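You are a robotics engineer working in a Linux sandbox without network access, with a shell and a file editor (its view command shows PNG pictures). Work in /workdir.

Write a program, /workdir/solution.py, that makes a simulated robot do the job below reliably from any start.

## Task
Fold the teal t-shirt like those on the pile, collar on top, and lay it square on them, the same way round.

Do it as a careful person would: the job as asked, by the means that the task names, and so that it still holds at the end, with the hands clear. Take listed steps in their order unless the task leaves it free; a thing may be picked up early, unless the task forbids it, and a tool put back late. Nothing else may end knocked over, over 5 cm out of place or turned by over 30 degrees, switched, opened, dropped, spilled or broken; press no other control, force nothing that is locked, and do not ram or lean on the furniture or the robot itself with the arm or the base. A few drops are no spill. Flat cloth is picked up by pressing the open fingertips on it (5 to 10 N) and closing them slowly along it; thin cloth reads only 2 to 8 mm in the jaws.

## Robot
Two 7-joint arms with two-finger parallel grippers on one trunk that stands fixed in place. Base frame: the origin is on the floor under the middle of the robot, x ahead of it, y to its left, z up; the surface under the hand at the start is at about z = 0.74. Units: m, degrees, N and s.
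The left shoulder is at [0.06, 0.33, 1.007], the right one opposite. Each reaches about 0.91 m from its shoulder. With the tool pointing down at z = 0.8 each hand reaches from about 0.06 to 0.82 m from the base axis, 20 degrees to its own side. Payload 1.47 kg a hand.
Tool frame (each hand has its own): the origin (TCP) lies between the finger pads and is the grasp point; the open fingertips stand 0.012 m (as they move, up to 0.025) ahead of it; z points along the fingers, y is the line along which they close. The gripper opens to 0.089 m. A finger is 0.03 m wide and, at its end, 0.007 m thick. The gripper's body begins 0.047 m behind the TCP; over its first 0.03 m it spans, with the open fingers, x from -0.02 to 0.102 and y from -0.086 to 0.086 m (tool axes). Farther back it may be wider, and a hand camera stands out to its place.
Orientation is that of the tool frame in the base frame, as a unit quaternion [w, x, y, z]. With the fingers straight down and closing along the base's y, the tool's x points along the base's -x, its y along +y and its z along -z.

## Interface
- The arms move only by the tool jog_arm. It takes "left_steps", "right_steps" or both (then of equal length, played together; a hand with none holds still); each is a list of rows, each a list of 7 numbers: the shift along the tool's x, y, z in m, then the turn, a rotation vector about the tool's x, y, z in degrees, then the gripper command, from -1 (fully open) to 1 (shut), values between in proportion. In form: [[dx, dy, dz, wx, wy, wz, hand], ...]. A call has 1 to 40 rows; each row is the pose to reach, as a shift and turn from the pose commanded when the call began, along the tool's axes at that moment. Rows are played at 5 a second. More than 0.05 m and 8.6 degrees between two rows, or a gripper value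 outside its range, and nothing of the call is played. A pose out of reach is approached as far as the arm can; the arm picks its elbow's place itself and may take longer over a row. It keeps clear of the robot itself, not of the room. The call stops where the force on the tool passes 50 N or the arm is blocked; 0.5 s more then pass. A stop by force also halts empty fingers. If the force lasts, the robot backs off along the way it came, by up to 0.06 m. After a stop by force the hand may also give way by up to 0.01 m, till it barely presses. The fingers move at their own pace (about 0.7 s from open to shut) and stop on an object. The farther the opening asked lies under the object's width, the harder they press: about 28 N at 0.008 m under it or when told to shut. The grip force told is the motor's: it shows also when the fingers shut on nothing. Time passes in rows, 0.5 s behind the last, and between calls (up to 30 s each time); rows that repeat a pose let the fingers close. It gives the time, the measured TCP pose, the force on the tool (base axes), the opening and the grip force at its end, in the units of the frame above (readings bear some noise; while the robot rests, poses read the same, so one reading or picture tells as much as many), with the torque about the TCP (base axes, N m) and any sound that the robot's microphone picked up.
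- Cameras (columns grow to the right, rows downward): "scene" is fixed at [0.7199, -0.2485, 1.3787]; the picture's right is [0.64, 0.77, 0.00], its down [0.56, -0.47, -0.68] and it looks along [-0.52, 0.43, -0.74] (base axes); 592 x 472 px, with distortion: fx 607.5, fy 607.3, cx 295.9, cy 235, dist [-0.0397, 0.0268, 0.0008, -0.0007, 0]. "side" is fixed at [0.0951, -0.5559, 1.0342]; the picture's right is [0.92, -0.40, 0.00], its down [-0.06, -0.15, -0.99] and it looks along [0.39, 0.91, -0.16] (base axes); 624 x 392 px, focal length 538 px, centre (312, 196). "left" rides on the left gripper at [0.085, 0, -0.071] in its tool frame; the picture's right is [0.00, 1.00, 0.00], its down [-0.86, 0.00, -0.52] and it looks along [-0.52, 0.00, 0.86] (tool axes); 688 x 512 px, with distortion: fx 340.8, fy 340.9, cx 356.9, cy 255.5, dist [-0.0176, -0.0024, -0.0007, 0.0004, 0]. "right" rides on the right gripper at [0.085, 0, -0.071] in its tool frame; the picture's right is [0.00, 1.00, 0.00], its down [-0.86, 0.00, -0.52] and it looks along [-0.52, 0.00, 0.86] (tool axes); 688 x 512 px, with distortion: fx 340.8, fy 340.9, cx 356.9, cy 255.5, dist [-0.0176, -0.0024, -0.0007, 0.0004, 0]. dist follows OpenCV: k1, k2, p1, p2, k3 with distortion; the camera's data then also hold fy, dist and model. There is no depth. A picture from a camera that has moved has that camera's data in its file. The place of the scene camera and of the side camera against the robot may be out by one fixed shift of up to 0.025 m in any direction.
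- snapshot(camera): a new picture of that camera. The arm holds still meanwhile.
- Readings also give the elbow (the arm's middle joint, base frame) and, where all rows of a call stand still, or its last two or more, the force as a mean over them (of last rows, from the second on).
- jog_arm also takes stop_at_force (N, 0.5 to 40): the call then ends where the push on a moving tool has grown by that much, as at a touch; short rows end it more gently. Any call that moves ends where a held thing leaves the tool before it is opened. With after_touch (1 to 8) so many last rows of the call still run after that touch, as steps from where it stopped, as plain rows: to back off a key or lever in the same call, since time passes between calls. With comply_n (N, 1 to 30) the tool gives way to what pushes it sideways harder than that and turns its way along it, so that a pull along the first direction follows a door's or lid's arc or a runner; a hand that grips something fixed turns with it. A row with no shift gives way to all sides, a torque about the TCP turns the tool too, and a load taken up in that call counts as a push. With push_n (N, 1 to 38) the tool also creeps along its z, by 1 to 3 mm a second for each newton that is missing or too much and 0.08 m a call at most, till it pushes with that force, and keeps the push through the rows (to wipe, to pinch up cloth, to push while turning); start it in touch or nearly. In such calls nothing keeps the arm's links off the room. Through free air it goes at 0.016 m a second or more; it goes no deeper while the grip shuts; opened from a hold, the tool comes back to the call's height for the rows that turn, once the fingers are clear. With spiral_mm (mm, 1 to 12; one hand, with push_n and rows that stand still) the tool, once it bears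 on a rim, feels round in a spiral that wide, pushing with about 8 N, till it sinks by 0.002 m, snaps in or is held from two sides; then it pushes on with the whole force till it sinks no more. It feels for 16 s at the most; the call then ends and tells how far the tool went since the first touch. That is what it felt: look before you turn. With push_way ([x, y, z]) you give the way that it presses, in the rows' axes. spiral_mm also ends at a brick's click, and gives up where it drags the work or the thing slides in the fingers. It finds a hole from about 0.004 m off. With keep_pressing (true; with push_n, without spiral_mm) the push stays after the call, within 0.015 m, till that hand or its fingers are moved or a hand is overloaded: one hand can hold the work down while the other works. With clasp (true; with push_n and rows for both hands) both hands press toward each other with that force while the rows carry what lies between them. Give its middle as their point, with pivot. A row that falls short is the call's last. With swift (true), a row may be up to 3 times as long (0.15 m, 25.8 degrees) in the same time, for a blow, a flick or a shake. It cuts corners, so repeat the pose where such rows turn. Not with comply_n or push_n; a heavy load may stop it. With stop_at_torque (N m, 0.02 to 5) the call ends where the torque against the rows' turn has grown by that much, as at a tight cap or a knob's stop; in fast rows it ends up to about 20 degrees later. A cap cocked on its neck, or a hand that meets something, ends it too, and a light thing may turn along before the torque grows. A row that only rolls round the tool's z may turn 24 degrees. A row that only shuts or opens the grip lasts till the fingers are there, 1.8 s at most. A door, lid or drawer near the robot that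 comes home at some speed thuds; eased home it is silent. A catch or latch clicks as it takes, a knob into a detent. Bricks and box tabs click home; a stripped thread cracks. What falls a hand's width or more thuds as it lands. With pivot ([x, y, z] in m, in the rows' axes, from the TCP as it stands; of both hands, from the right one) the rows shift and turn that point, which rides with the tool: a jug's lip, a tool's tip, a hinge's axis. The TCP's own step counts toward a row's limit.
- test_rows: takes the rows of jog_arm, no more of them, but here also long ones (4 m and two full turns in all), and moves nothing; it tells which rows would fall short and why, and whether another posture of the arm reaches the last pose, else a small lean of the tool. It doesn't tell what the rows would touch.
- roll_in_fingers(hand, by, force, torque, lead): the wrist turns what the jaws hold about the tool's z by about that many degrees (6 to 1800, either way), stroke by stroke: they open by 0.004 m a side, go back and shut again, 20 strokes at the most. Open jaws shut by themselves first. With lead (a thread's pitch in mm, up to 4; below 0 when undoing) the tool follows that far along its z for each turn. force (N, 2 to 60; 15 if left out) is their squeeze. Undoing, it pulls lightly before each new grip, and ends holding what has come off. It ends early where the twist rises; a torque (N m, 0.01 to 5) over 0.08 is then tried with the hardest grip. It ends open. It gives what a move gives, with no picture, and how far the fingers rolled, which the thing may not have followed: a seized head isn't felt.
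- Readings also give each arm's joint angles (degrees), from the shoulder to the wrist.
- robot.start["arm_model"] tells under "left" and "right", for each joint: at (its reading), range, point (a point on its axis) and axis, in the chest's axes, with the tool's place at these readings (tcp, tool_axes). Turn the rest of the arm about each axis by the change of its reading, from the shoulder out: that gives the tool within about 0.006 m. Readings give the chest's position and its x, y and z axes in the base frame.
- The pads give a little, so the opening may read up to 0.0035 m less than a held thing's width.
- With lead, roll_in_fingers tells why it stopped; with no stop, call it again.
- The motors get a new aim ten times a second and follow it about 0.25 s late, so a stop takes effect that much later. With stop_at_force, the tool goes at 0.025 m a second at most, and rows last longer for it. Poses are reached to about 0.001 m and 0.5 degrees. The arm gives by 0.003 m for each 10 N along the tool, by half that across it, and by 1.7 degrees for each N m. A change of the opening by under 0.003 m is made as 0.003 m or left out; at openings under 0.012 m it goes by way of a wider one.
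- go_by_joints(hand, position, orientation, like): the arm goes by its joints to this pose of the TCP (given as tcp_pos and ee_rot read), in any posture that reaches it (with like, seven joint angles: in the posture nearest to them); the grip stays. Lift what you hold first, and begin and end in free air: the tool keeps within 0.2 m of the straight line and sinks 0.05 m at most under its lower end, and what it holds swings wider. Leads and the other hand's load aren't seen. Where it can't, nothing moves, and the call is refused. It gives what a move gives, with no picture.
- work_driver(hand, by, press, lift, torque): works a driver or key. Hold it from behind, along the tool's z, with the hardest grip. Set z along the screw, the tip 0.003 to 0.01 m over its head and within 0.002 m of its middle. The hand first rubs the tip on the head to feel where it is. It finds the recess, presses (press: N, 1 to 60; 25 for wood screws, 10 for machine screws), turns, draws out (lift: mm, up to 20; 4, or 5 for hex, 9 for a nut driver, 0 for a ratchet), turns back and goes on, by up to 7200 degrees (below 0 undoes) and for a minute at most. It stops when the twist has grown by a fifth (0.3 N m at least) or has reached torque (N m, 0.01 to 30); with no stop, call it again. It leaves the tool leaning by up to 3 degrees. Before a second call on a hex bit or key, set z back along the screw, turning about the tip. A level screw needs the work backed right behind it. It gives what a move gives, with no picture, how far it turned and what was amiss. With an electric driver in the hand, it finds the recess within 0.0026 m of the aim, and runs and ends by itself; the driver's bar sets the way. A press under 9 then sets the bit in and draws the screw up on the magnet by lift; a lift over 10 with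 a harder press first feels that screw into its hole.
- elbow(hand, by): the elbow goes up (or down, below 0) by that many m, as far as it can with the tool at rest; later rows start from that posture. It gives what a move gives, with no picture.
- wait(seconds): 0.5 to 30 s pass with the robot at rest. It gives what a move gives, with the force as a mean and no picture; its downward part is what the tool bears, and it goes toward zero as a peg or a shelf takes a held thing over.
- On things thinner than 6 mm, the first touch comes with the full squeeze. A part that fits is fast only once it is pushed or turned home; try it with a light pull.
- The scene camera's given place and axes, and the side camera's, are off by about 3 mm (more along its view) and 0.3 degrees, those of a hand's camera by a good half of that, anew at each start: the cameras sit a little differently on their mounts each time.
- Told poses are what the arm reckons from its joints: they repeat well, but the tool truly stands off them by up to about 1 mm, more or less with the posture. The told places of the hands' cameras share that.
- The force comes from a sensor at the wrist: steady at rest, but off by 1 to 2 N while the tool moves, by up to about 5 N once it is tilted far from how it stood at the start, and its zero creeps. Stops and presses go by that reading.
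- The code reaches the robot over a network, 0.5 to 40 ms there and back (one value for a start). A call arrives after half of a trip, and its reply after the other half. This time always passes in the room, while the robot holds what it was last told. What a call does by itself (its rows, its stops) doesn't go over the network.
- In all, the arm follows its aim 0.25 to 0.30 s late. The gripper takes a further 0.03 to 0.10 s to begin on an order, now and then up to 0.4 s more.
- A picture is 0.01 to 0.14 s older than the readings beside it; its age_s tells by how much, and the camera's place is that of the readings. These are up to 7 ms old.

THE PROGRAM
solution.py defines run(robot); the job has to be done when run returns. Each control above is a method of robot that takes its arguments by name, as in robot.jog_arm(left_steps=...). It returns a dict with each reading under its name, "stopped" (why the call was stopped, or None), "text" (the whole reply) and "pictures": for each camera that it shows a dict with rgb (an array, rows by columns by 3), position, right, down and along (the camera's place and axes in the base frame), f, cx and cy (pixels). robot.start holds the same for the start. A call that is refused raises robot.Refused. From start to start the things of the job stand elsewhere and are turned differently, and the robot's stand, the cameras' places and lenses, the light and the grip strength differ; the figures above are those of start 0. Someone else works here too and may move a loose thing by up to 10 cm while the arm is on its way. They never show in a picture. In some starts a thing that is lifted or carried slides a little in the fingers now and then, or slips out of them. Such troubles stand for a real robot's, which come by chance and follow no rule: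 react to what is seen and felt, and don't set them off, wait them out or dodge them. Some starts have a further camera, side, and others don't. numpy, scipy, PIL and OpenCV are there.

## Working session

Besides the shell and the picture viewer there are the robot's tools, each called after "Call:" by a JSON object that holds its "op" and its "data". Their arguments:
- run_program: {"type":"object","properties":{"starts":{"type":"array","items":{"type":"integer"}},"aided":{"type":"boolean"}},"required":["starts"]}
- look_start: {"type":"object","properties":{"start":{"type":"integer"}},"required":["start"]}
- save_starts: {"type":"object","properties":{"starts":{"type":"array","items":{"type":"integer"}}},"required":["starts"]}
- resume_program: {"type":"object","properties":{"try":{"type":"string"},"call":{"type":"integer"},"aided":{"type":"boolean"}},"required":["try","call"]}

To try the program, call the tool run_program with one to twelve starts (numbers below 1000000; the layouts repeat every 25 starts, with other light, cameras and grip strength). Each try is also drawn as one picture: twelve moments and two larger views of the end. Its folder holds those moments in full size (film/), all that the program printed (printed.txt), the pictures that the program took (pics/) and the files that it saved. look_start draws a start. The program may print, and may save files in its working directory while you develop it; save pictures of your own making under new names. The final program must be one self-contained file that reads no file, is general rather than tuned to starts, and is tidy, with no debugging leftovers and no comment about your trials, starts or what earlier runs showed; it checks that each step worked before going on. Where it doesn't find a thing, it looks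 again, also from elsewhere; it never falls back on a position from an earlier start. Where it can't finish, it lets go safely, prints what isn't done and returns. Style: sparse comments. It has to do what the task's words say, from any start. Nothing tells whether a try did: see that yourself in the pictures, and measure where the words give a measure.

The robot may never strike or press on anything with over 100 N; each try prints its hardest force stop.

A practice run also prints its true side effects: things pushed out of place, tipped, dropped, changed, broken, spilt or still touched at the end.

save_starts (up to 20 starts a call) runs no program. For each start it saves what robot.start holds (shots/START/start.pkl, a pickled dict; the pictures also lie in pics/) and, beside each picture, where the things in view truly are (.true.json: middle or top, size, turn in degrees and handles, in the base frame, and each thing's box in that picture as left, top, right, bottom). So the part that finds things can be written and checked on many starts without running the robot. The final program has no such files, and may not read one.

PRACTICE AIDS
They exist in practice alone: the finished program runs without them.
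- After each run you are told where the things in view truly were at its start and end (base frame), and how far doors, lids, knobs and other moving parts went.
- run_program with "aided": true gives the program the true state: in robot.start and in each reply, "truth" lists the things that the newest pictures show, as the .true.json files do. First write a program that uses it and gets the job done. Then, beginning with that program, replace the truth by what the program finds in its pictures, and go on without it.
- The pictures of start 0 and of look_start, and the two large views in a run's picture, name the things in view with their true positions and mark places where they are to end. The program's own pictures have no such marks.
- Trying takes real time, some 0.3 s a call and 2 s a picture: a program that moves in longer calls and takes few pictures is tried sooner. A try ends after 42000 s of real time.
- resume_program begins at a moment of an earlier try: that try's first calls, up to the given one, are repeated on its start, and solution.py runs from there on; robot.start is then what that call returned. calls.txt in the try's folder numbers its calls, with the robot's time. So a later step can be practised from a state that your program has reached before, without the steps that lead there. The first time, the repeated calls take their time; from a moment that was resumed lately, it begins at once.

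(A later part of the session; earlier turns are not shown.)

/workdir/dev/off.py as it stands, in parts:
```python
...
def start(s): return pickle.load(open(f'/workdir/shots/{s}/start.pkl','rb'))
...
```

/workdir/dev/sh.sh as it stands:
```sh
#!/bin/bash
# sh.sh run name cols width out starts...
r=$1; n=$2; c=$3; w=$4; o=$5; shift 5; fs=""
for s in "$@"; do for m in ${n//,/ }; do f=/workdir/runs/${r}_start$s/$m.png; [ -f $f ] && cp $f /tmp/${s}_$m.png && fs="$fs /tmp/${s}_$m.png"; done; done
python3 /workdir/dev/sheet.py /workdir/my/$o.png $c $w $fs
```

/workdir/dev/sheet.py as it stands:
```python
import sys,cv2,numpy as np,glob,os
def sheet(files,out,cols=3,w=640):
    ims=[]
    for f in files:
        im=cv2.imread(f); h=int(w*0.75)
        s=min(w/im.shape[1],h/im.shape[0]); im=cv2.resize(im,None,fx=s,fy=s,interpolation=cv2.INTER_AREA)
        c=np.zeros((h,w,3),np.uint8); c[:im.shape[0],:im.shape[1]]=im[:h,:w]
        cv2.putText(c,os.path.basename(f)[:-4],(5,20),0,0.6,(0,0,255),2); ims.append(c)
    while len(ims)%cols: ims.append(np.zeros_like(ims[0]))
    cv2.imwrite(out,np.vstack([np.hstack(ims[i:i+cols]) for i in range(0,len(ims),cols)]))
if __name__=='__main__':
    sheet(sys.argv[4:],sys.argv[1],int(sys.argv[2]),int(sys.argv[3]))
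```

```bash
cd /workdir; S="0 1 2 3 7 8 16 18 20 24 4 21"; dev/sh.sh 010 k_left 4 440 s $S; for s in 0 1 4 21 20; do echo $s; grep -E "^(turn|low3|pinched3|hang2|mid|over|laid|off)" runs/010_start$s/log.txt | sed -E 's/t=[0-9.]+ \[[0-9]+\]//; s/ +/ /g' | sed -E 's/\| l .*\| r/r/' | cut -c1-150; done
```

```text
0
turn r [ 0.4572 -0.0952 0.8999] F[0. 0.2 0.2] o0.0599 g0 [ 95 7 -58 125 -15 52 16]
low3 r [0.4152 0.0022 0.7805] F[-0.4 0.2 0.2] o0.0599 g0 [109 33 -61 142 -33 1 90]
pinched3 r [0.424 0.0038 0.7722] F[-1.4 -0.2 9.1] o0.0067 g11 [106 35 -59 140 -32 -1 90]
hang2 r [0.418 0.0246 0.9864] F[-0.3 0.6 -0.1] o0.0064 g9 [137 -8 -77 122 -51 60 83]
mid r [0.5328 0.1591 1.02 ] F[-0.5 0. 0.3] o0.0059 g9 [ 73 18 -29 105 8 20 -29]
over r [0.4549 0.2847 1.015 ] F[-0.5 -0.3 0.4] o0.0059 g8 [ 90 32 -37 90 -2 25 -8]
laid r [0.2887 0.3637 0.8225] F[ 0.5 -0.3 1.3] o0.0059 g10 [101 50 -33 92 5 12 11]
off r [0.263 0.3744 0.9007] F[-0.1 -0.1 0.4] o0.0400 g0 [103 42 -33 90 4 21 12]
1
turn r [ 0.4577 -0.0955 0.899 ] F[ 0.1 -0.2 -0.1] o0.0600 g0 [ 20 4 18 125 -24 55 23]
low3 r [0.4126 0.0021 0.7799] F[-0.2 0.8 -0.4] o0.0600 g0 [ 34 18 18 136 -96 36 136]
pinched3 r [0.4258 0.0031 0.7711] F[-1.4 0.5 8.1] o0.0077 g12 [ 34 21 17 134 -99 36 138]
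hang2 r [0.4167 0.0249 0.9823] F[ 0.2 0.3 -0.5] o0.0077 g11 [ 35 -3 23 127 -52 52 86]
mid r [0.5449 0.1498 1.0185] F[-0.7 1.3 -0.5] o0.0067 g9 [ -1 23 47 109 -25 11 -23]
over r [0.574 0.4001 1.008 ] F[-1.2 1.2 0.1] o0.0064 g9 [ 45 70 16 40 -52 0 -36]
laid r [0.4081 0.3778 0.8203] F[-0.9 0.9 1.4] o0.0061 g6 [ 32 65 41 76 -40 12 -30]
off r [0.3801 0.3713 0.8983] F[-0.6 0.8 -0.2] o0.0408 g0 [ 28 56 48 82 -38 18 -27]
4
turn r [ 0.4573 -0.0949 0.9006] F[0.3 0. 0.2] o0.0598 g0 [ 154 -10 -114 124 -32 59 28]
low3 r [0.4093 0.0024 0.7811] F[-0.3 0.2 0.4] o0.0598 g0 [ 166 -37 -113 136 -99 55 124]
pinched3 r [0.4176 0.0034 0.7721] F[-1.3 -0.1 9.3] o0.0061 g12 [ 167 -39 -115 134 -101 55 124]
hang2 r [0.4109 0.0247 0.9869] F[ 0.1 -0.3 0.2] o0.0051 g28 [149 -26 -80 121 -66 75 92]
mid r [0.5431 0.1462 1.0195] F[-0.4 0.2 0.4] o0.0048 g28 [161 -54 -93 100 -79 48 6]
over r [0.5731 0.2325 1.0112] F[-0.1 2.3 0. ] o0.0044 g28 [ 175 -74 -89 90 -119 55 2]
laid r [0.5705 0.2358 1.0096] F[-0.1 8.9 -0.9] o0.0044 g28 [ 176 -76 -87 90 -120 56 0]
off r [0.5727 0.2316 1.0082] F[-0.3 0. 0.5] o0.0027 g0 [ 175 -76 -87 90 -120 56 0]
21
turn r [ 0.4587 -0.0949 0.8985] F[-0.1 -0.6 0.2] o0.0697 g0 [ 155 -11 -115 123 -33 59 29]
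low3 r [0.4155 0.0026 0.7781] F[-0.9 0.2 -0.4] o0.0697 g0 [ 167 -38 -114 136 -104 57 127]
pinched3 r [0.425 0.0038 0.7725] F[-0.1 -0.3 9. ] o0.0083 g15 [ 168 -40 -115 134 -105 58 127]
hang2 r [0.4172 0.0249 0.9847] F[-0.7 -0.2 -0.5] o0.0075 g14 [149 -25 -80 122 -68 74 93]
mid r [0.5452 0.1512 1.0192] F[ 0.2 0.2 -1.3] o0.0075 g13 [160 -55 -94 100 -81 44 7]
over r [0.5687 0.2488 1.0098] F[-0.7 1.2 -1.3] o0.0073 g12 [ 175 -78 -89 89 -124 48 -3]
laid r [0.5654 0.2512 1.0074] F[-1.1 5.4 -2.4] o0.0073 g12 [ 176 -78 -89 89 -124 47 -3]
off r [0.5581 0.2548 0.9985] F[-2.2 8.3 -3.3] o0.0073 g13 [ 176 -80 -87 90 -124 48 -4]
20
turn r [ 0.4572 -0.0945 0.8999] F[ 0.3 -0.3 0.1] o0.0596 g0 [118 43 -89 124 30 58 -18]
low3 r [0.4064 0.0015 0.7786] F[ 1.5 -0.2 -0.2] o0.0596 g0 [123 48 -58 143 38 -4 41]
pinched3 r [0.4172 0.0035 0.7725] F[ 0.4 0.1 10.4] o0.0076 g18 [119 49 -55 142 38 -6 41]
hang2 r [0.4095 0.024 0.9839] F[ 1.3 -0.2 0.1] o0.0073 g17 [147 52 -99 131 22 39 34]
mid r [0.5427 0.1433 1.0175] F[ 1.5 0.1 -0.9] o0.0048 g27 [ 61 16 -17 108 43 14 -73]
over r [0.6568 0.3377 1.0031] F[ 2.5 0.5 -1.3] o0.0045 g28 [ 43 69 18 37 47 10 -140]
laid r [0.4996 0.2913 0.8231] F[2.2 1.4 2.7] o0.0039 g28 [ 44 52 10 77 52 29 -109]
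off r [0.4685 0.2819 0.8966] F[ 1.2 0.4 -0.9] o0.0384 g0 [ 46 40 7 84 50 34 -101]
```

View /workdir/my/s.png

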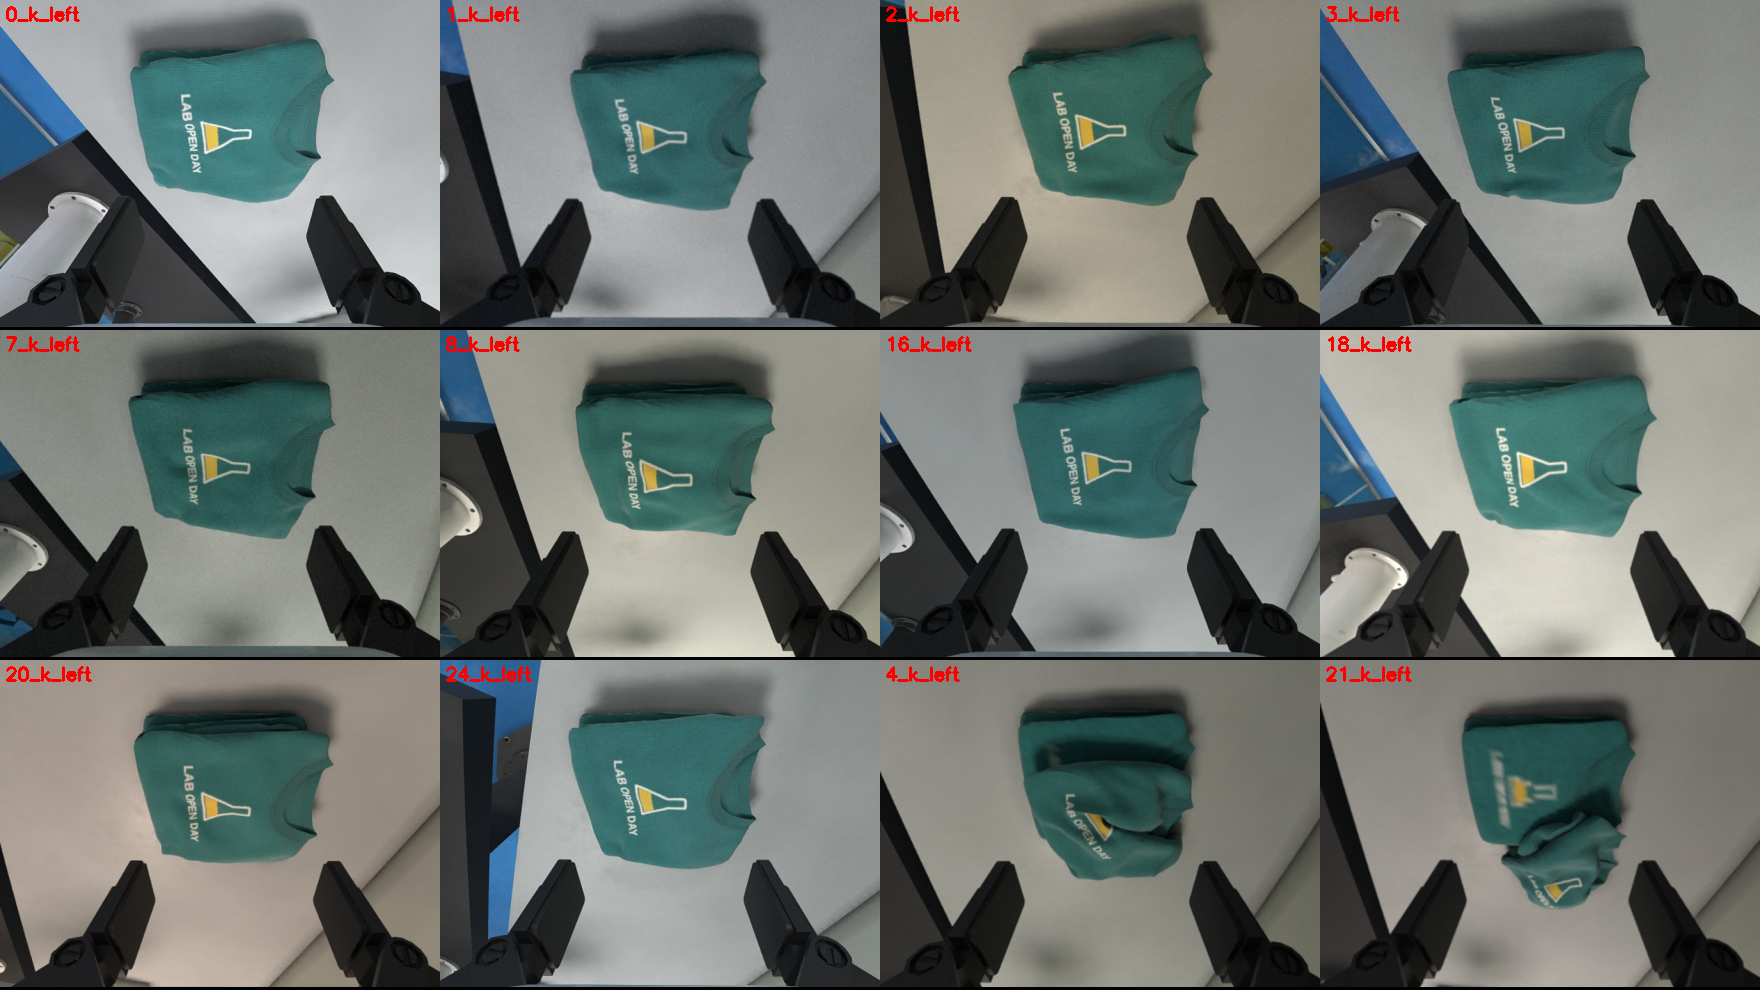

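```bash
cd /workdir; ls; ls dev runs | head -120; cat dev/lib.py dev/common.py dev/ids.py
```

```text
dev
my
pics
runs
shots
solution.py
start0
dev:
base.py
base2.py
common.py
e1.py
e2.py
e3.py
e4.py
e5.py
e6.py
e7.py
ids.py
k1.py
lib.py
mk.sh
off.py
sh.sh
sheet.py
vis.py

runs:
003_start0
004_start0
004_start4
005_start0
005_start15
005_start3
005_start4
006_start0
006_start1
006_start10
006_start15
006_start16
006_start17
006_start2
006_start20
006_start3
006_start4
006_start7
006_start8
007_start0
007_start1
007_start10
007_start15
007_start16
007_start17
007_start2
007_start20
007_start3
007_start4
007_start7
007_start8
008_start0
008_start15
008_start16
008_start17
008_start18
008_start19
008_start2
008_start21
008_start22
008_start4
008_start7
008_start8
009_start0
009_start1
009_start2
009_start3
009_start4
009_start7
010_start0
010_start1
010_start16
010_start18
010_start2
010_start20
010_start21
010_start24
010_start3
010_start4
010_start7
010_start8
import numpy as np, cv2, time
from scipy.spatial.transform import Rotation as Rot, Slerp

HANDS = ('left', 'right')
OPEN = 0.089

def down(yaw=0.0, lean=(0, 0, 0)):
    return Rot.from_rotvec(np.radians(lean)) * Rot.from_euler('z', yaw, degrees=True) * Rot.from_quat([0, 1, 0, 0])

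def grip_cmd(w):
    return float(np.clip(1 - 2 * w / OPEN, -1, 1))

class Arms:
    def __init__(s, robot):
        s.robot = robot
        s.r = robot.start
        s.w = {h: (s.r[h + '_opening'] if s.r[h + '_opening'] > 0.012 else 0.0) for h in HANDS}
    def pos(s, h):
        return np.array(s.r[h + '_tcp_pos'], float)
    def rot(s, h):
        w, x, y, z = s.r[h + '_ee_rot']
        return Rot.from_quat([x, y, z, w])
    def rows(s, h, poses):
        p0, r0 = s.pos(h), s.rot(h).inv()
        return [[*map(float, r0.apply(p - p0)), *map(float, np.degrees((r0 * r).as_rotvec())), grip_cmd(w)] for p, r, w in poses]
    def play(s, paths, **kw):
        n = len(next(iter(paths.values())))
        for i in range(0, n, 40):
            s.r = s.robot.jog_arm(**{h + '_steps': s.rows(h, p[i:i + 40]) for h, p in paths.items()}, **kw)
            for h, p in paths.items():
                s.w[h] = p[i:i + 40][-1][2]
            extra = [l for l in s.r['text'].split('\n') if not l.startswith(('clock', 'left_', 'right_', 'chest', 'left joints', 'right joints'))]
            if extra and 'push_n' not in kw: print('%.1f' % s.r['clock'], ' '.join(extra)[:230])
            if s.r['stopped']:
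                break
        return s.r
    def plan(s, way, step=0.04, turn=7.5):
        """way: {hand: [(pos, rot, width), ...]} equal lengths; None keeps the value."""
        cur = {h: (s.pos(h), s.rot(h), s.w[h]) for h in way}
        out = {h: [] for h in way}
        for k in range(len(next(iter(way.values())))):
            nxt, n = {}, 1
            for h in way:
                p, r, w = (tuple(way[h][k]) + (None, None))[:3]
                p0, r0, w0 = cur[h]
                nxt[h] = (p0 if p is None else np.array(p, float), r0 if r is None else r, w0 if w is None else w)
                n = max(n, int(np.ceil(np.linalg.norm(nxt[h][0] - p0) / step)), int(np.ceil(np.degrees((r0.inv() * nxt[h][1]).magnitude()) / turn)))
            for h in way:
                (p0, r0, w0), (p1, r1, w1) = cur[h], nxt[h]
                rv = (r0.inv() * r1).as_rotvec()
                for t in np.arange(1, n + 1) / n:
                    out[h].append((p0 + t * (p1 - p0), r0 * Rot.from_rotvec(t * rv), w0 + t * (w1 - w0)))
            cur = nxt
        return out
    def go(s, way, step=0.04, turn=7.5, **kw):
        return s.play(s.plan(way, step, turn), **kw)
    def say(s, tag):
        r = s.r
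        print(tag, 't=%.1f' % r['clock'], *['| %s %s F%s o%.4f g%.0f' % (h[0], np.round(s.pos(h), 4), np.round(r[h + '_force'], 1), r[h + '_opening'], r[h + '_finger_force']) for h in HANDS], flush=True)
    def snap(s, *cams):
        out = []
        for c in cams:
            out.append(s.robot.snapshot(camera=c)['pictures'][c])
        return out

def Rz(d): return Rot.from_euler('z', d, degrees=True)
def vec(ang): return Rz(ang).apply([1., 0, 0])
UP = np.array([0, 0, 1.])
TABLE = 0.74
def reach(w):
    return float(np.interp(w, [0, 0.02, 0.05, 0.07, 0.089], [0.025, 0.025, 0.0228, 0.0185, 0.012]))
def tip(p, yaw, lean=(0, 0, 0), w=0.0):
    """pose with the fingertips' middle at p; lean = horizontal vector (deg) toward which the wrist moves"""
    r = Rot.from_rotvec(np.radians(np.cross(UP, lean))) * down(yaw)
    return (np.array(p, float) - reach(w) * r.apply([0, 0, 1]), r, w)
def pinch(a, hands, n=4, force=7):
    paths = {h: [(a.pos(h), a.rot(h), w) for w in [a.w[h]] * 3 + list(np.linspace(a.w[h], 0, n + 1)[1:]) + [0]] for h in hands}
    kw = {}
    a.play(paths, push_n=force, **kw)
class Log:
    def __init__(s, a): s.a, s.t0, s.f = a, time.time(), open('log.txt', 'w')
    def __call__(s, tag):
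        a = s.a; r = a.r
        print(tag, 't=%.1f [%.0f]' % (r['clock'], time.time() - s.t0), *['| %s %s F%s o%.4f g%.0f %s' % (h[0], np.round(a.pos(h), 4), np.round(r[h + '_force'], 1), r[h + '_opening'], r[h + '_finger_force'], np.round(r[h + '_joint angles']).astype(int)) for h in HANDS], file=s.f, flush=True)
        extra = [l for l in r['text'].split('\n') if not l.startswith(('clock', 'left_', 'right_', 'chest', 'left joints', 'right joints'))]
        if extra: print('     ', extra, file=s.f, flush=True)
    def pic(s, tag, *cams):
        for c in cams:
            r = s.a.robot.snapshot(camera=c); p = r['pictures'][c]
            cv2.imwrite(f'{tag}_{c}.png', p['rgb'][:, :, ::-1])
            import json
            json.dump({k: np.asarray(v).tolist() for k, v in p.items() if k != 'rgb'}, open(f'{tag}_{c}.json', 'w'))
        for t in r.get('truth', []):
            if t['name'] == 'teal t-shirt': print('   truth', tag, {k: t.get(k) for k in ('centre', 'top_z', 'corners', 'neck')}, file=s.f, flush=True)

IDS = {(0.502, 0.006): 0, (0.495, -0.017): 1, (0.443, 0.012): 2, (0.462, -0.003): 3, (0.431, 0.027): 4, (0.468, 0.104): 5, (0.507, -0.084): 6, (0.498, 0.025): 7, (0.49, 0.007): 8, (0.536, -0.105): 9, (0.486, 0.007): 10, (0.467, 0.108): 11, (0.524, -0.123): 12, (0.509, -0.03): 13, (0.515, -0.078): 14, (0.491, -0.002): 15, (0.494, 0.012): 16, (0.501, -0.014): 17, (0.456, 0.045): 18, (0.482, 0.039): 19, (0.468, -0.003): 20, (0.504, 0.041): 21, (0.517, 0.025): 22, (0.437, -0.004): 23, (0.505, 0.031): 24}
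PILES = {0: (0.401, 0.39, -25.0), 1: (0.483, 0.467, 11.0), 2: (0.475, 0.408, 17.0), 3: (0.417, 0.463, -18.0), 4: (0.538, 0.421, 5.0), 5: (0.559, 0.553, -27.0), 6: (0.444, 0.34, -31.0), 7: (0.53, 0.422, -14.0), 8: (0.449, 0.454, 4.0), 9: (0.422, 0.32, 2.0), 10: (0.492, 0.434, -23.0), 11: (0.373, 0.534, -7.0), 13: (0.518, 0.41, -20.0), 14: (0.443, 0.321, -15.0), 15: (0.511, 0.43, 3.0), 16: (0.508, 0.411, -8.0), 17: (0.472, 0.483, -9.0), 18: (0.471, 0.528, -10.0), 19: (0.409, 0.446, 20.0), 20: (0.556, 0.397, 19.0), 21: (0.511, 0.407, 11.0), 22: (0.419, 0.438, -9.0), 23: (0.541, 0.367, 5.0), 24: (0.446, 0.473, 25.0)}
```

```bash
cd /workdir; cat dev/base2.py dev/e7.py dev/vis.py dev/off.py dev/sh.sh dev/mk.sh dev/sheet.py
```

```text
X, Y = np.array([1., 0, 0]), np.array([0, 1., 0])
def strip(a, log, T, V):
    c = np.array(T['own_corners']); hem = (c[0] + c[1]) / 2; u = np.array(T['neck']) - hem; u[2] = 0; u /= np.linalg.norm(u)
    v = np.array([-u[1], u[0], 0])
    P = lambda uu, vv, z: np.array([*(hem + uu * u + vv * v)[:2], z])
    W = 0.05
    VV = V.get('VV', 0.087)
    pl, pr = P(0.02, -VV, 0.747), P(0.40, -VV, 0.747)
    yaw = np.degrees(np.arctan2(*(pr - pl)[1::-1]))
    a.go({'left': [((0.35, 0.15, 1.0), down(90), W), ((0.30, 0.05, 0.90), down(180 + yaw)), tip(pl + 0.05 * UP, 180 + yaw, w=W)],
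          'right': [((0.55, -0.2, 1.0), down(0), W), tip(pr + 0.1 * UP, yaw, w=W), tip(pr + 0.05 * UP, yaw, w=W)]}, step=0.045, turn=8.4)
    a.go({'left': [tip(pl, 180 + yaw, w=W)], 'right': [tip(pr, yaw, w=W)]}, step=0.02)
    pinch(a, HANDS)
    log('pinched')
    half = 0.19
    def line(cx, cy, z, ang, tilt=0, w=0):
        d = vec(ang); c = np.array([cx, cy, TABLE + z]); n = vec(ang + 90)
        return {'left': tip(c - half * d, 180 + ang, tilt * n, w), 'right': tip(c + half * d, ang, tilt * n, w)}
    def run_line(L, **k):
        L = [line(*l) for l in L]
        a.go({h: [l[h] for l in L] for h in HANDS}, **k)
    c = (pl + pr) / 2
    A = -90
    run_line([(c[0], c[1] + 0.02, 0.09, yaw), (c[0] - 0.01, c[1] + 0.07, 0.2, yaw - 5), (0.46, -0.0, 0.29, -20), (0.46, -0.0, 0.35, -35), (0.47, -0.0, 0.36, -45), (0.50, 0, 0.36, -60), (0.55, 0, 0.36, -75, -10), (0.62, 0, 0.36, A, -20), (0.71, 0, 0.35, A, -30)], step=0.035)
    x1 = 0.39
    run_line([(0.71, 0, 0.335, A, -30), (0.56, 0, 0.16, A, -25), (x1 + 0.02, 0, 0.02, A, -15), (x1, 0, 0.008, A, -15)], step=0.025)
    log('down')
    x2 = x1 - 0.02 + 2 * VV - 0.003
    run_line([(x1, 0, 0.01, A, -15, 0.025), (x1 - 0.035, 0, 0.025, A, -10, 0.025), (x1 - 0.02, 0, 0.07, A, 0, W), (x2, 0, 0.06, A, 0, W)], step=0.04)
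    run_line([(x2, 0, 0.009, A, 0, W)], step=0.02)
    pinch(a, HANDS)
    log('pinched2')
    H, B = 0.15, 0.135
    e = x2 + 0.015
    run_line([(x2 - 0.01, 0, 0.035, A), (x2 - 0.045, 0, 0.09, A), (x2 - 0.09, 0, H - 0.012, A), (x2 - B, 0, H, A), (x2 - B, 0, H, A), (x2 - B, 0, H, A),
              (x2 - B + 0.015, 0, H - 0.018, A), (x2 - 0.04, 0, 0.06, A, 10), (e - 0.015, 0, 0.018, A, 15), (e, 0, 0.009, A, 15)], step=0.02)
    log('down2')
    W3 = V.get('W3', 0.06)
    run_line([(e, 0, 0.01, A, 15, 0.025), (e + 0.035, 0, 0.025, A, 10, 0.025), (e + 0.02, 0, 0.1, A, 0, W3)], step=0.04)
    xm, ym = e + 0.02 - VV + 0.002, 0.21 - V.get('UM', 0.208)
    return xm, ym, W3

def held(p, ang, yaw, lean, tilt, w=0.0):
    d, n = vec(ang), vec(ang + 90)
    r = Rot.from_rotvec(np.radians(np.cross(UP, tilt * n))) * Rot.from_rotvec(np.radians(np.cross(UP, lean * d))) * down(ang + yaw)
    return (np.array(p, float) - reach(w) * r.apply([0, 0, 1]), r, w)

import re
VAR = {0: dict(LR=35), 1: dict(LR=42), 2: dict(LR=35), 3: dict(LR=42), 4: dict(LR=35, SR=0.065), 7: dict(LR=35, VV=0.09), 8: dict(LR=42, VV=0.09), 16: dict(LR=38, W3=0.05),
       18: dict(LR=45, SR=0.065), 20: dict(LR=42, SR=0.065), 21: dict(LR=38, W3=0.07), 24: dict(LR=42, SR=0.065, VV=0.09)}
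def run(robot):
    a = Arms(robot); log = Log(a)
    T = [t for t in robot.start['truth'] if t['name'] == 'teal t-shirt'][0]
    k = IDS[tuple(T['centre'][:2])]; V = VAR[k]
    xm, ym, W3 = strip(a, log, T, V)
    LL, LR, SL, SR = 12, V['LR'], 0.055, V.get('SR', 0.058)
    def pair(c, ang, tl=0, tr=0, w=0):
        c = np.array(c, float); d = vec(ang)
        return {'left': held(c + SL * d, ang, 180, LL, tl, w), 'right': held(c - SR * d, ang, -180, -LR, tr, w)}
    def way(Ls):
        Ls = [pair(*l) for l in Ls]
        return {h: [l[h] for l in Ls] for h in HANDS}
    a.go({'left': [tip((xm + 0.06, 0.13, 0.88), 150, 10 * X, W3)], 'right': [tip((xm - 0.03, -0.1, 0.88), -150, -10 * X + 15 * Y, W3)]}, step=0.045, turn=8.4)
    log('turn')
    a.go(way([((xm, ym, 0.83), 0, 0, 15, W3), ((xm, ym, 0.80), 0, 0, 0, W3)]), step=0.04, turn=8.4)
    w = way([((xm, ym, TABLE + 0.019), 0, 0, 0, W3)])
    p, r, ww = w['right'][0]; w['right'][0] = (p + 0.005 * UP - 0.006 * X, r, ww)
    a.go(w, step=0.02)
    log('low3')
    log.pic('c', 'side', 'left')
    pinch(a, HANDS)
    log('pinched3')
    log.pic('d', 'side', 'left')
    a.go(way([((xm, ym, 0.86), 0, 5, 5), ((xm, ym + 0.02, 0.97), 0, 10, 10)]), step=0.025)
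    log('hang2')
    log.pic('e', 'side')
    px, py, pa = PILES[k]
    u = vec(pa); v = vec(pa + 90); pc = np.array([px, py, 0.782]); A = 90 + pa
    a.go(way([((0.52, 0.10, 0.99), 12, 10, 10), ((0.56, 0.18, 1.0), 40, 12, 15), ((0.57, 0.22, 1.0), min(A, 75), 15, 20)]), step=0.03, turn=6)
    log('mid')
    def lay(TR, sh):
        return [(pc + (0.10 - sh) * u - sh * v + 0.215 * UP, A, 20, TR), (pc + (0.10 - sh) * u - sh * v + 0.175 * UP, A, 20, TR), (pc + 0.0 * u - sh / 2 * v + 0.10 * UP, A, 20, (TR + 15) / 2),
                (pc - 0.065 * u + 0.04 * UP, A, 15, 15 + (TR - 15) / 5), (pc - 0.085 * u + 0.02 * UP, A, 12, 15)]
    for TR, sh in ((25, 0), (40, 0), (55, 0), (65, 0), (65, 0.007), (70, 0.014), (70, 0.021)):
        w = way(lay(TR, sh - 0.004))
        t = robot.test_rows(**{h + '_steps': a.rows(h, w[h]) for h in HANDS})['text']
        if 'every row' in t: break
    print('TR', TR, sh, t[:100] if 'every' not in t else '')
    Ls = lay(TR, sh)
    a.go(way(Ls[:1]), step=0.025, turn=6)
    log('over')
    log.pic('h', 'side', 'right')
    a.go(way(Ls[1:3]), step=0.02, turn=6)
    log('half')
    log.pic('i', 'side')
    a.go(way(Ls[3:]), step=0.02, turn=6)
    log('laid')
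    log.pic('j', 'side')
    e = Ls[-1][0]
    a.go(way([(e + 0.002 * UP, A, 12, 15, 0.03), (e - 0.035 * u + 0.012 * UP, A, 8, 12, 0.035), (e - 0.03 * u + 0.08 * UP, A, 5, 12, 0.04)]), step=0.03)
    log('off')
    r = down(270 + pa)
    a.go({'right': [tip((0.42, 0.1, 0.95), -90, -10 * Y), tip((0.40, -0.2, 0.95), -90)], 'left': [(pc + 0.2 * UP - 0.05 * u + 0.06 * v, r, OPEN), (pc + 0.2 * UP + r.apply([0.03, 0, 0]), r, OPEN)]}, step=0.045, turn=8.4)
    log.pic('k', 'side', 'left')
    log('end')

RES = 0.002
X0, X1, Y0, Y1 = 0.10, 0.96, -0.60, 0.86
GX, GY = np.meshgrid(np.arange(X1, X0, -RES), np.arange(Y1, Y0, -RES), indexing='ij')

def project(pic, pts):
    d = np.asarray(pts, float) - pic['position']
    z = d @ np.asarray(pic['along'])
    ok = z > 0.02
    z = np.where(ok, z, 1.0)
    x, y = d @ np.asarray(pic['right']) / z, d @ np.asarray(pic['down']) / z
    r2 = x * x + y * y
    ok &= r2 < 2.5
    k1, k2, p1, p2, k3 = pic.get('dist', np.zeros(5))
    g = 1 + r2 * (k1 + r2 * (k2 + r2 * k3))
    u = pic['cx'] + pic['f'] * (x * g + 2 * p1 * x * y + p2 * (r2 + 2 * x * x))
    v = pic['cy'] + pic.get('fy', pic['f']) * (y * g + p1 * (r2 + 2 * y * y) + 2 * p2 * x * y)
    return np.where(ok, u, -1e4), np.where(ok, v, -1e4)

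def top_view(pic, img, z):
    u, v = project(pic, np.dstack([GX, GY, np.full_like(GX, z)]))
    return cv2.remap(img, u.astype(np.float32), v.astype(np.float32), cv2.INTER_LINEAR, borderValue=0)
import pickle, json, glob, sys, os
exec(open('/workdir/dev/lib.py').read()); exec(open('/workdir/dev/vis.py').read())
def start(s): return pickle.load(open(f'/workdir/shots/{s}/start.pkl','rb'))
def truth(s):
    out={}
    for f in glob.glob(f'/workdir/shots/{s}/pics/*.true.json'):
        for t in json.load(open(f))['things']:
            out[t['name']+('' if 'folded' not in t['name'] else str(t['centre'][2]))]=t
    return out
def loadpic(f):
    p={k:(np.array(v) if isinstance(v,list) else v) for k,v in json.load(open(f[:-4]+'.json')).items()}
    p['rgb']=np.ascontiguousarray(cv2.imread(f)[:,:,::-1]); return p
def rect(f,z=0.745,box=(0.15,0.75,-0.35,0.35),scale=1500,grid=0.05):
    p=loadpic(f) if isinstance(f,str) else f
    gx,gy=np.meshgrid(np.arange(box[1],box[0],-1/scale),np.arange(box[3],box[2],-1/scale),indexing='ij')
    u,v=project(p,np.dstack([gx,gy,np.full_like(gx,z)]))
    im=cv2.remap(p['rgb'],u.astype(np.float32),v.astype(np.float32),cv2.INTER_CUBIC)[:,:,::-1].copy()
    for x in np.arange(np.ceil(box[0]/grid)*grid,box[1],grid):
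        r=int((box[1]-x)*scale); cv2.putText(im,'%.2f'%x,(0,r),0,0.45,(0,0,255))
        for y in np.arange(np.ceil(box[2]/grid)*grid,box[3],grid):
            c=int((box[3]-y)*scale); cv2.drawMarker(im,(c,r),(0,0,255),cv2.MARKER_CROSS,7)
    for y in np.arange(np.ceil(box[2]/grid)*grid,box[3],grid):
        cv2.putText(im,'%.2f'%y,(int((box[3]-y)*scale)-15,12),0,0.45,(0,0,255))
    return im
#!/bin/bash
# sh.sh run name cols width out starts...
r=$1; n=$2; c=$3; w=$4; o=$5; shift 5; fs=""
for s in "$@"; do for m in ${n//,/ }; do f=/workdir/runs/${r}_start$s/$m.png; [ -f $f ] && cp $f /tmp/${s}_$m.png && fs="$fs /tmp/${s}_$m.png"; done; done
python3 /workdir/dev/sheet.py /workdir/my/$o.png $c $w $fs
#!/bin/bash
cd /workdir; cat "$@" > solution.py
import sys,cv2,numpy as np,glob,os
def sheet(files,out,cols=3,w=640):
    ims=[]
    for f in files:
        im=cv2.imread(f); h=int(w*0.75)
        s=min(w/im.shape[1],h/im.shape[0]); im=cv2.resize(im,None,fx=s,fy=s,interpolation=cv2.INTER_AREA)
        c=np.zeros((h,w,3),np.uint8); c[:im.shape[0],:im.shape[1]]=im[:h,:w]
        cv2.putText(c,os.path.basename(f)[:-4],(5,20),0,0.6,(0,0,255),2); ims.append(c)
    while len(ims)%cols: ims.append(np.zeros_like(ims[0]))
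    cv2.imwrite(out,np.vstack([np.hstack(ims[i:i+cols]) for i in range(0,len(ims),cols)]))
if __name__=='__main__':
    sheet(sys.argv[4:],sys.argv[1],int(sys.argv[2]),int(sys.argv[3]))
```

```bash
cd /workdir; nproc; ls runs/010_start0 runs/010_start0/pics; cat runs/010_start0/log.txt | cut -c1-330; cat runs/010_start0/printed.txt | tail -30 | cut -c1-400
```

```text
2
runs/010_start0:
c_left.json
c_left.png
c_side.json
c_side.png
calls.txt
d_left.json
d_left.png
d_side.json
d_side.png
e_side.json
e_side.png
film
film.png
h_right.json
h_right.png
h_side.json
h_side.png
i_side.json
i_side.png
j_side.json
j_side.png
k_left.json
k_left.png
k_side.json
k_side.png
log.txt
pics
printed.txt
solution.py

runs/010_start0/pics:
000_left.json
000_left.png
000_right.json
000_right.png
000_scene.json
000_scene.png
000_side.json
000_side.png
021_side.json
021_side.png
022_left.json
022_left.png
025_side.json
025_side.png
026_left.json
026_left.png
028_side.json
028_side.png
033_side.json
033_side.png
034_right.json
034_right.png
037_side.json
037_side.png
039_side.json
039_side.png
043_side.json
043_side.png
044_left.json
044_left.png
pinched t=15.2 [161] | l [ 0.29   -0.0782  0.7673] F[0.3 1.1 7.2] o0.0045 g28 [ 28  23  31 129 -22  33  75] | r [ 0.6695 -0.0837  0.7673] F[-1.3  0.7  6.8] o0.0053 g6 [  35   52  -19   76   18   55 -166]
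down t=27.1 [342] | l [0.3851 0.1911 0.7715] F[ 0.3 -0.1  2.2] o0.0045 g28 [ 18   0   0 161 -47   6 -27] | r [ 0.3827 -0.1886  0.7738] F[0.2 0.8 0.4] o0.0048 g5 [ 47  -1 -28 161 -43   7 -29]
pinched2 t=39.3 [505] | l [0.5438 0.1889 0.7668] F[-1.3 -0.2  6.6] o0.0045 g6 [ 26  25 -10 121   7  34 -78] | r [ 0.5427 -0.1902  0.7673] F[-0.6 -0.2  7.1] o0.0053 g8 [ 46  28 -30 121  23  37 -90]
down2 t=45.9 [620] | l [0.5601 0.1908 0.769 ] F[ 0.1 -0.2  1.2] o0.0045 g6 [ 23  36 -10 100  11  60 -83] | r [ 0.5612 -0.1902  0.7697] F[-0.8  0.5  3.8] o0.0045 g28 [ 40  41 -32  98  26  64 -93]
turn t=49.5 [640] | l [0.5562 0.1287 0.9013] F[-0.4  0.2  0.3] o0.0596 g0 [ 35  24 -17  96  11  71 -15] | r [ 0.4572 -0.0952  0.8999] F[0.  0.2 0.2] o0.0599 g0 [ 95   7 -58 125 -15  52  16]
low3 t=52.8 [649] | l [0.5501 0.002  0.7799] F[-0.1  0.3  0. ] o0.0596 g0 [ 44  45 -17  84  20  64  20] | r [0.4152 0.0022 0.7805] F[-0.4  0.2  0.2] o0.0599 g0 [109  33 -61 142 -33   1  90]
   truth c {'centre': [0.492, -0.023, 0.747], 'top_z': 0.763, 'corners': [[0.42, -0.22, 0.75], [0.585, -0.211, 0.749], [0.566, 0.205, 0.743], [0.39, 0.199, 0.743]], 'neck': [0.507, -0.221, 0.742]}
pinched3 t=62.0 [868] | l [0.5499 0.0009 0.7703] F[-0.6  0.8  7.3] o0.0076 g11 [ 44  46 -16  84  20  63  20] | r [0.424  0.0038 0.7722] F[-1.4 -0.2  9.1] o0.0067 g11 [106  35 -59 140 -32  -1  90]
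   truth d {'centre': [0.494, -0.019, 0.748], 'top_z': 0.777, 'corners': [[0.415, -0.195, 0.752], [0.58, -0.193, 0.749], [0.572, 0.178, 0.755], [0.395, 0.173, 0.745]], 'neck': [0.502, -0.2, 0.742]}
hang2 t=64.7 [921] | l [0.5498 0.0265 0.9887] F[-0.3  0.2 -0.6] o0.0073 g10 [ 38  27 -16  78  21  84  18] | r [0.418  0.0246 0.9864] F[-0.3  0.6 -0.1] o0.0064 g9 [137  -8 -77 122 -51  60  83]
   truth e {'centre': [0.486, 0.022, 0.874], 'top_z': 0.989, 'corners': [[0.572, -0.01, 0.787], [0.562, 0.054, 0.808], [0.423, 0.081, 0.799], [0.393, -0.021, 0.775]], 'neck': [0.498, 0.0, 0.758]}
mid t=68.1 [976] | l [0.5882 0.2775 1.0244] F[-0.1  0.  -0.5] o0.0073 g10 [ 27   4 -29 107  22  63  53] | r [0.5328 0.1591 1.02  ] F[-0.5  0.   0.3] o0.0059 g9 [ 73  18 -29 105   8  20 -29]
over t=70.9 [1017] | l [0.5098 0.4052 1.0198] F[-0.3  0.1 -0.6] o0.0073 g10 [ 24 -12 -40 122  16  61  40] | r [0.4549 0.2847 1.015 ] F[-0.5 -0.3  0.4] o0.0059 g8 [ 90  32 -37  90  -2  25  -8]
   truth h {'centre': [0.497, 0.341, 0.904], 'top_z': 1.019, 'corners': [[0.508, 0.238, 0.809], [0.573, 0.405, 0.811], [0.506, 0.423, 0.838], [0.423, 0.293, 0.823]], 'neck': [0.528, 0.343, 0.791]}
half t=74.2 [1069] | l [0.4191 0.4478 0.9048] F[-0.1 -0.1 -0.5] o0.0073 g10 [ 16 -20 -44 146  13  47  27] | r [0.3634 0.327  0.9012] F[ 0.2 -0.2  0.3] o0.0059 g9 [ 97  40 -35  95  -1  17   5]
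   truth i {'centre': [0.446, 0.363, 0.817], 'top_z': 0.904, 'corners': [[0.487, 0.242, 0.75], [0.563, 0.411, 0.744], [0.431, 0.468, 0.864], [0.363, 0.316, 0.881]], 'neck': [0.538, 0.338, 0.742]}
laid t=76.2 [1098] | l [0.3448 0.4831 0.8261] F[ 0.2 -0.2 -0.1] o0.0073 g10 [ 13 -15 -51 154   7  41  22] | r [0.2887 0.3637 0.8225] F[ 0.5 -0.3  1.3] o0.0059 g10 [101  50 -33  92   5  12  11]
   truth j {'centre': [0.401, 0.385, 0.795], 'top_z': 0.824, 'corners': [[0.438, 0.241, 0.78], [0.534, 0.443, 0.78], [0.361, 0.501, 0.794], [0.287, 0.353, 0.802]], 'neck': [0.514, 0.347, 0.78]}
off t=78.0 [1112] | l [0.3201 0.4934 0.9047] F[ 0.8 -0.8 -0.7] o0.0395 g0 [  2 -27 -38 148  -6  62  36] | r [0.263  0.3744 0.9007] F[-0.1 -0.1  0.4] o0.0400 g0 [103  42 -33  90   4  21  12]
   truth k {'centre': [0.401, 0.384, 0.794], 'top_z': 0.813, 'corners': [[0.439, 0.241, 0.778], [0.535, 0.443, 0.78], [0.34, 0.503, 0.797], [0.279, 0.356, 0.798]], 'neck': [0.513, 0.347, 0.779]}
end t=82.4 [1117] | l [0.4129 0.4181 0.9824] F[-0.1 -0.1 -0.3] o0.0885 g0 [  7 -22 -19 135  -7  66  57] | r [ 0.4026 -0.1998  0.9748] F[-0.2  0.   0.7] o0.0000 g23 [ 56 -24 -32 135 -13  66 -58]
TR 25 0 
```

```bash
cd /workdir; cat runs/010_start0/pics/$(ls runs/010_start0/pics | grep true | tail -1) | head -c 4000; echo; python3 - <<'E'
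exec(open('/workdir/dev/off.py').read())
s=start(0)
print(s.keys())
print(s['arm_model'])
print(s['text'][:1500])
E
```

```text
dict_keys(['stopped', 'text', 'clock', 'left_tcp_pos', 'left_ee_rot', 'left_force', 'left_torque', 'left_opening', 'left_finger_force', 'left_joint angles', 'left_elbow', 'right_tcp_pos', 'right_ee_rot', 'right_force', 'right_torque', 'right_opening', 'right_finger_force', 'right_joint angles', 'right_elbow', 'chest position', 'chest axes', 'pictures', 'arm_model'])
{'left': {'at': [39.69, -13.77, -13.44, 113.72, -3.25, 79.75, -152.8], 'range': [[-175.0, 175.0], [-116.0, 118.0], [-175.0, 175.0], [-3.0, 181.0], [-175.0, 175.0], [-95.0, 178.0], [-175.0, 175.0]], 'point': [[0.06, 0.33, 0.0], [0.06, 0.33, 0.0], [0.0063, 0.3745, 0.2846], [0.0523, 0.3523, 0.2967], [0.3663, 0.1958, 0.3116], [0.3663, 0.1958, 0.3116], [0.4338, 0.1611, 0.2145]], 'axis': [[0.0, 0.0, -1.0], [0.6387, 0.7695, 0.0], [0.1831, -0.152, -0.9713], [0.4475, 0.8926, -0.0553], [-0.8751, 0.4498, 0.1788], [0.4572, 0.8894, 0.0004], [0.0006, -0.0008, 1.0]], 'slides': [False, False, False, False, False, False, False], 'tcp': [0.4337, 0.1612, 0.0647], 'tool_axes': [[-1.0, 0.0, 0.0006], [0.0, 1.0, 0.0008], [-0.0006, 0.0008, -1.0]]}, 'right': {'at': [51.54, -18.13, -13.72, 116.38, -4.27, 81.32, -140.84], 'range': [[-175.0, 175.0], [-116.0, 118.0], [-175.0, 175.0], [-3.0, 181.0], [-175.0, 175.0], [-95.0, 178.0], [-175.0, 175.0]], 'point': [[0.06, -0.33, 0.0], [0.06, -0.33, 0.0], [0.0033, -0.4014, 0.2784], [0.0432, -0.3712, 0.2943], [0.3185, -0.1546, 0.3189], [0.3185, -0.1546, 0.3189], [0.3774, -0.1067, 0.2218]], 'axis': [[0.0, 0.0, 1.0], [-0.7831, 0.622, 0.0], [-0.1936, -0.2437, 0.9503], [-0.6206, 0.7807, 0.0738], [0.7668, 0.6238, -0.1514], [-0.6311, 0.7757, 0.0002], [-0.0006, -0.0002, -1.0]],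 'slides': [False, False, False, False, False, False, False], 'tcp': [0.3773, -0.1067, 0.072], 'tool_axes': [[-1.0, 0.0006, 0.0006], [0.0006, 1.0, -0.0002], [-0.0006, -0.0002, -1.0]]}}
clock: 0.0
left_tcp_pos: [0.4337, 0.1611, 1.0716]
left_ee_rot: [0.0, 0.0, 1.0, 0.0]
left_force: [0.0, 0.0, 0.0]
left_torque: [0.0, 0.0, 0.0]
left_opening: 0.0888
left_finger_force: 0.1
left_joint angles: [39.7, -13.8, -13.4, 113.7, -3.2, 79.8, -152.8]
left_elbow: [0.0522, 0.352, 1.3039]
right_tcp_pos: [0.3772, -0.1067, 1.079]
right_ee_rot: [0.0, 0.001, 1.0, 0.0]
right_force: [0.0, 0.0, 0.0]
right_torque: [0.0, 0.0, 0.0]
right_opening: 0.0888
right_finger_force: 0.1
right_joint angles: [51.5, -18.1, -13.7, 116.4, -4.3, 81.3, -140.8]
right_elbow: [0.0432, -0.3712, 1.3012]
chest position: [-0.0, -0.0, 1.0072]
chest axes: [[1.0, -0.0004, 0.0], [0.0004, 1.0, 0.0], [0.0, 0.0, 1.0]]cat: runs/010_start0/pics/: Is a directory
```

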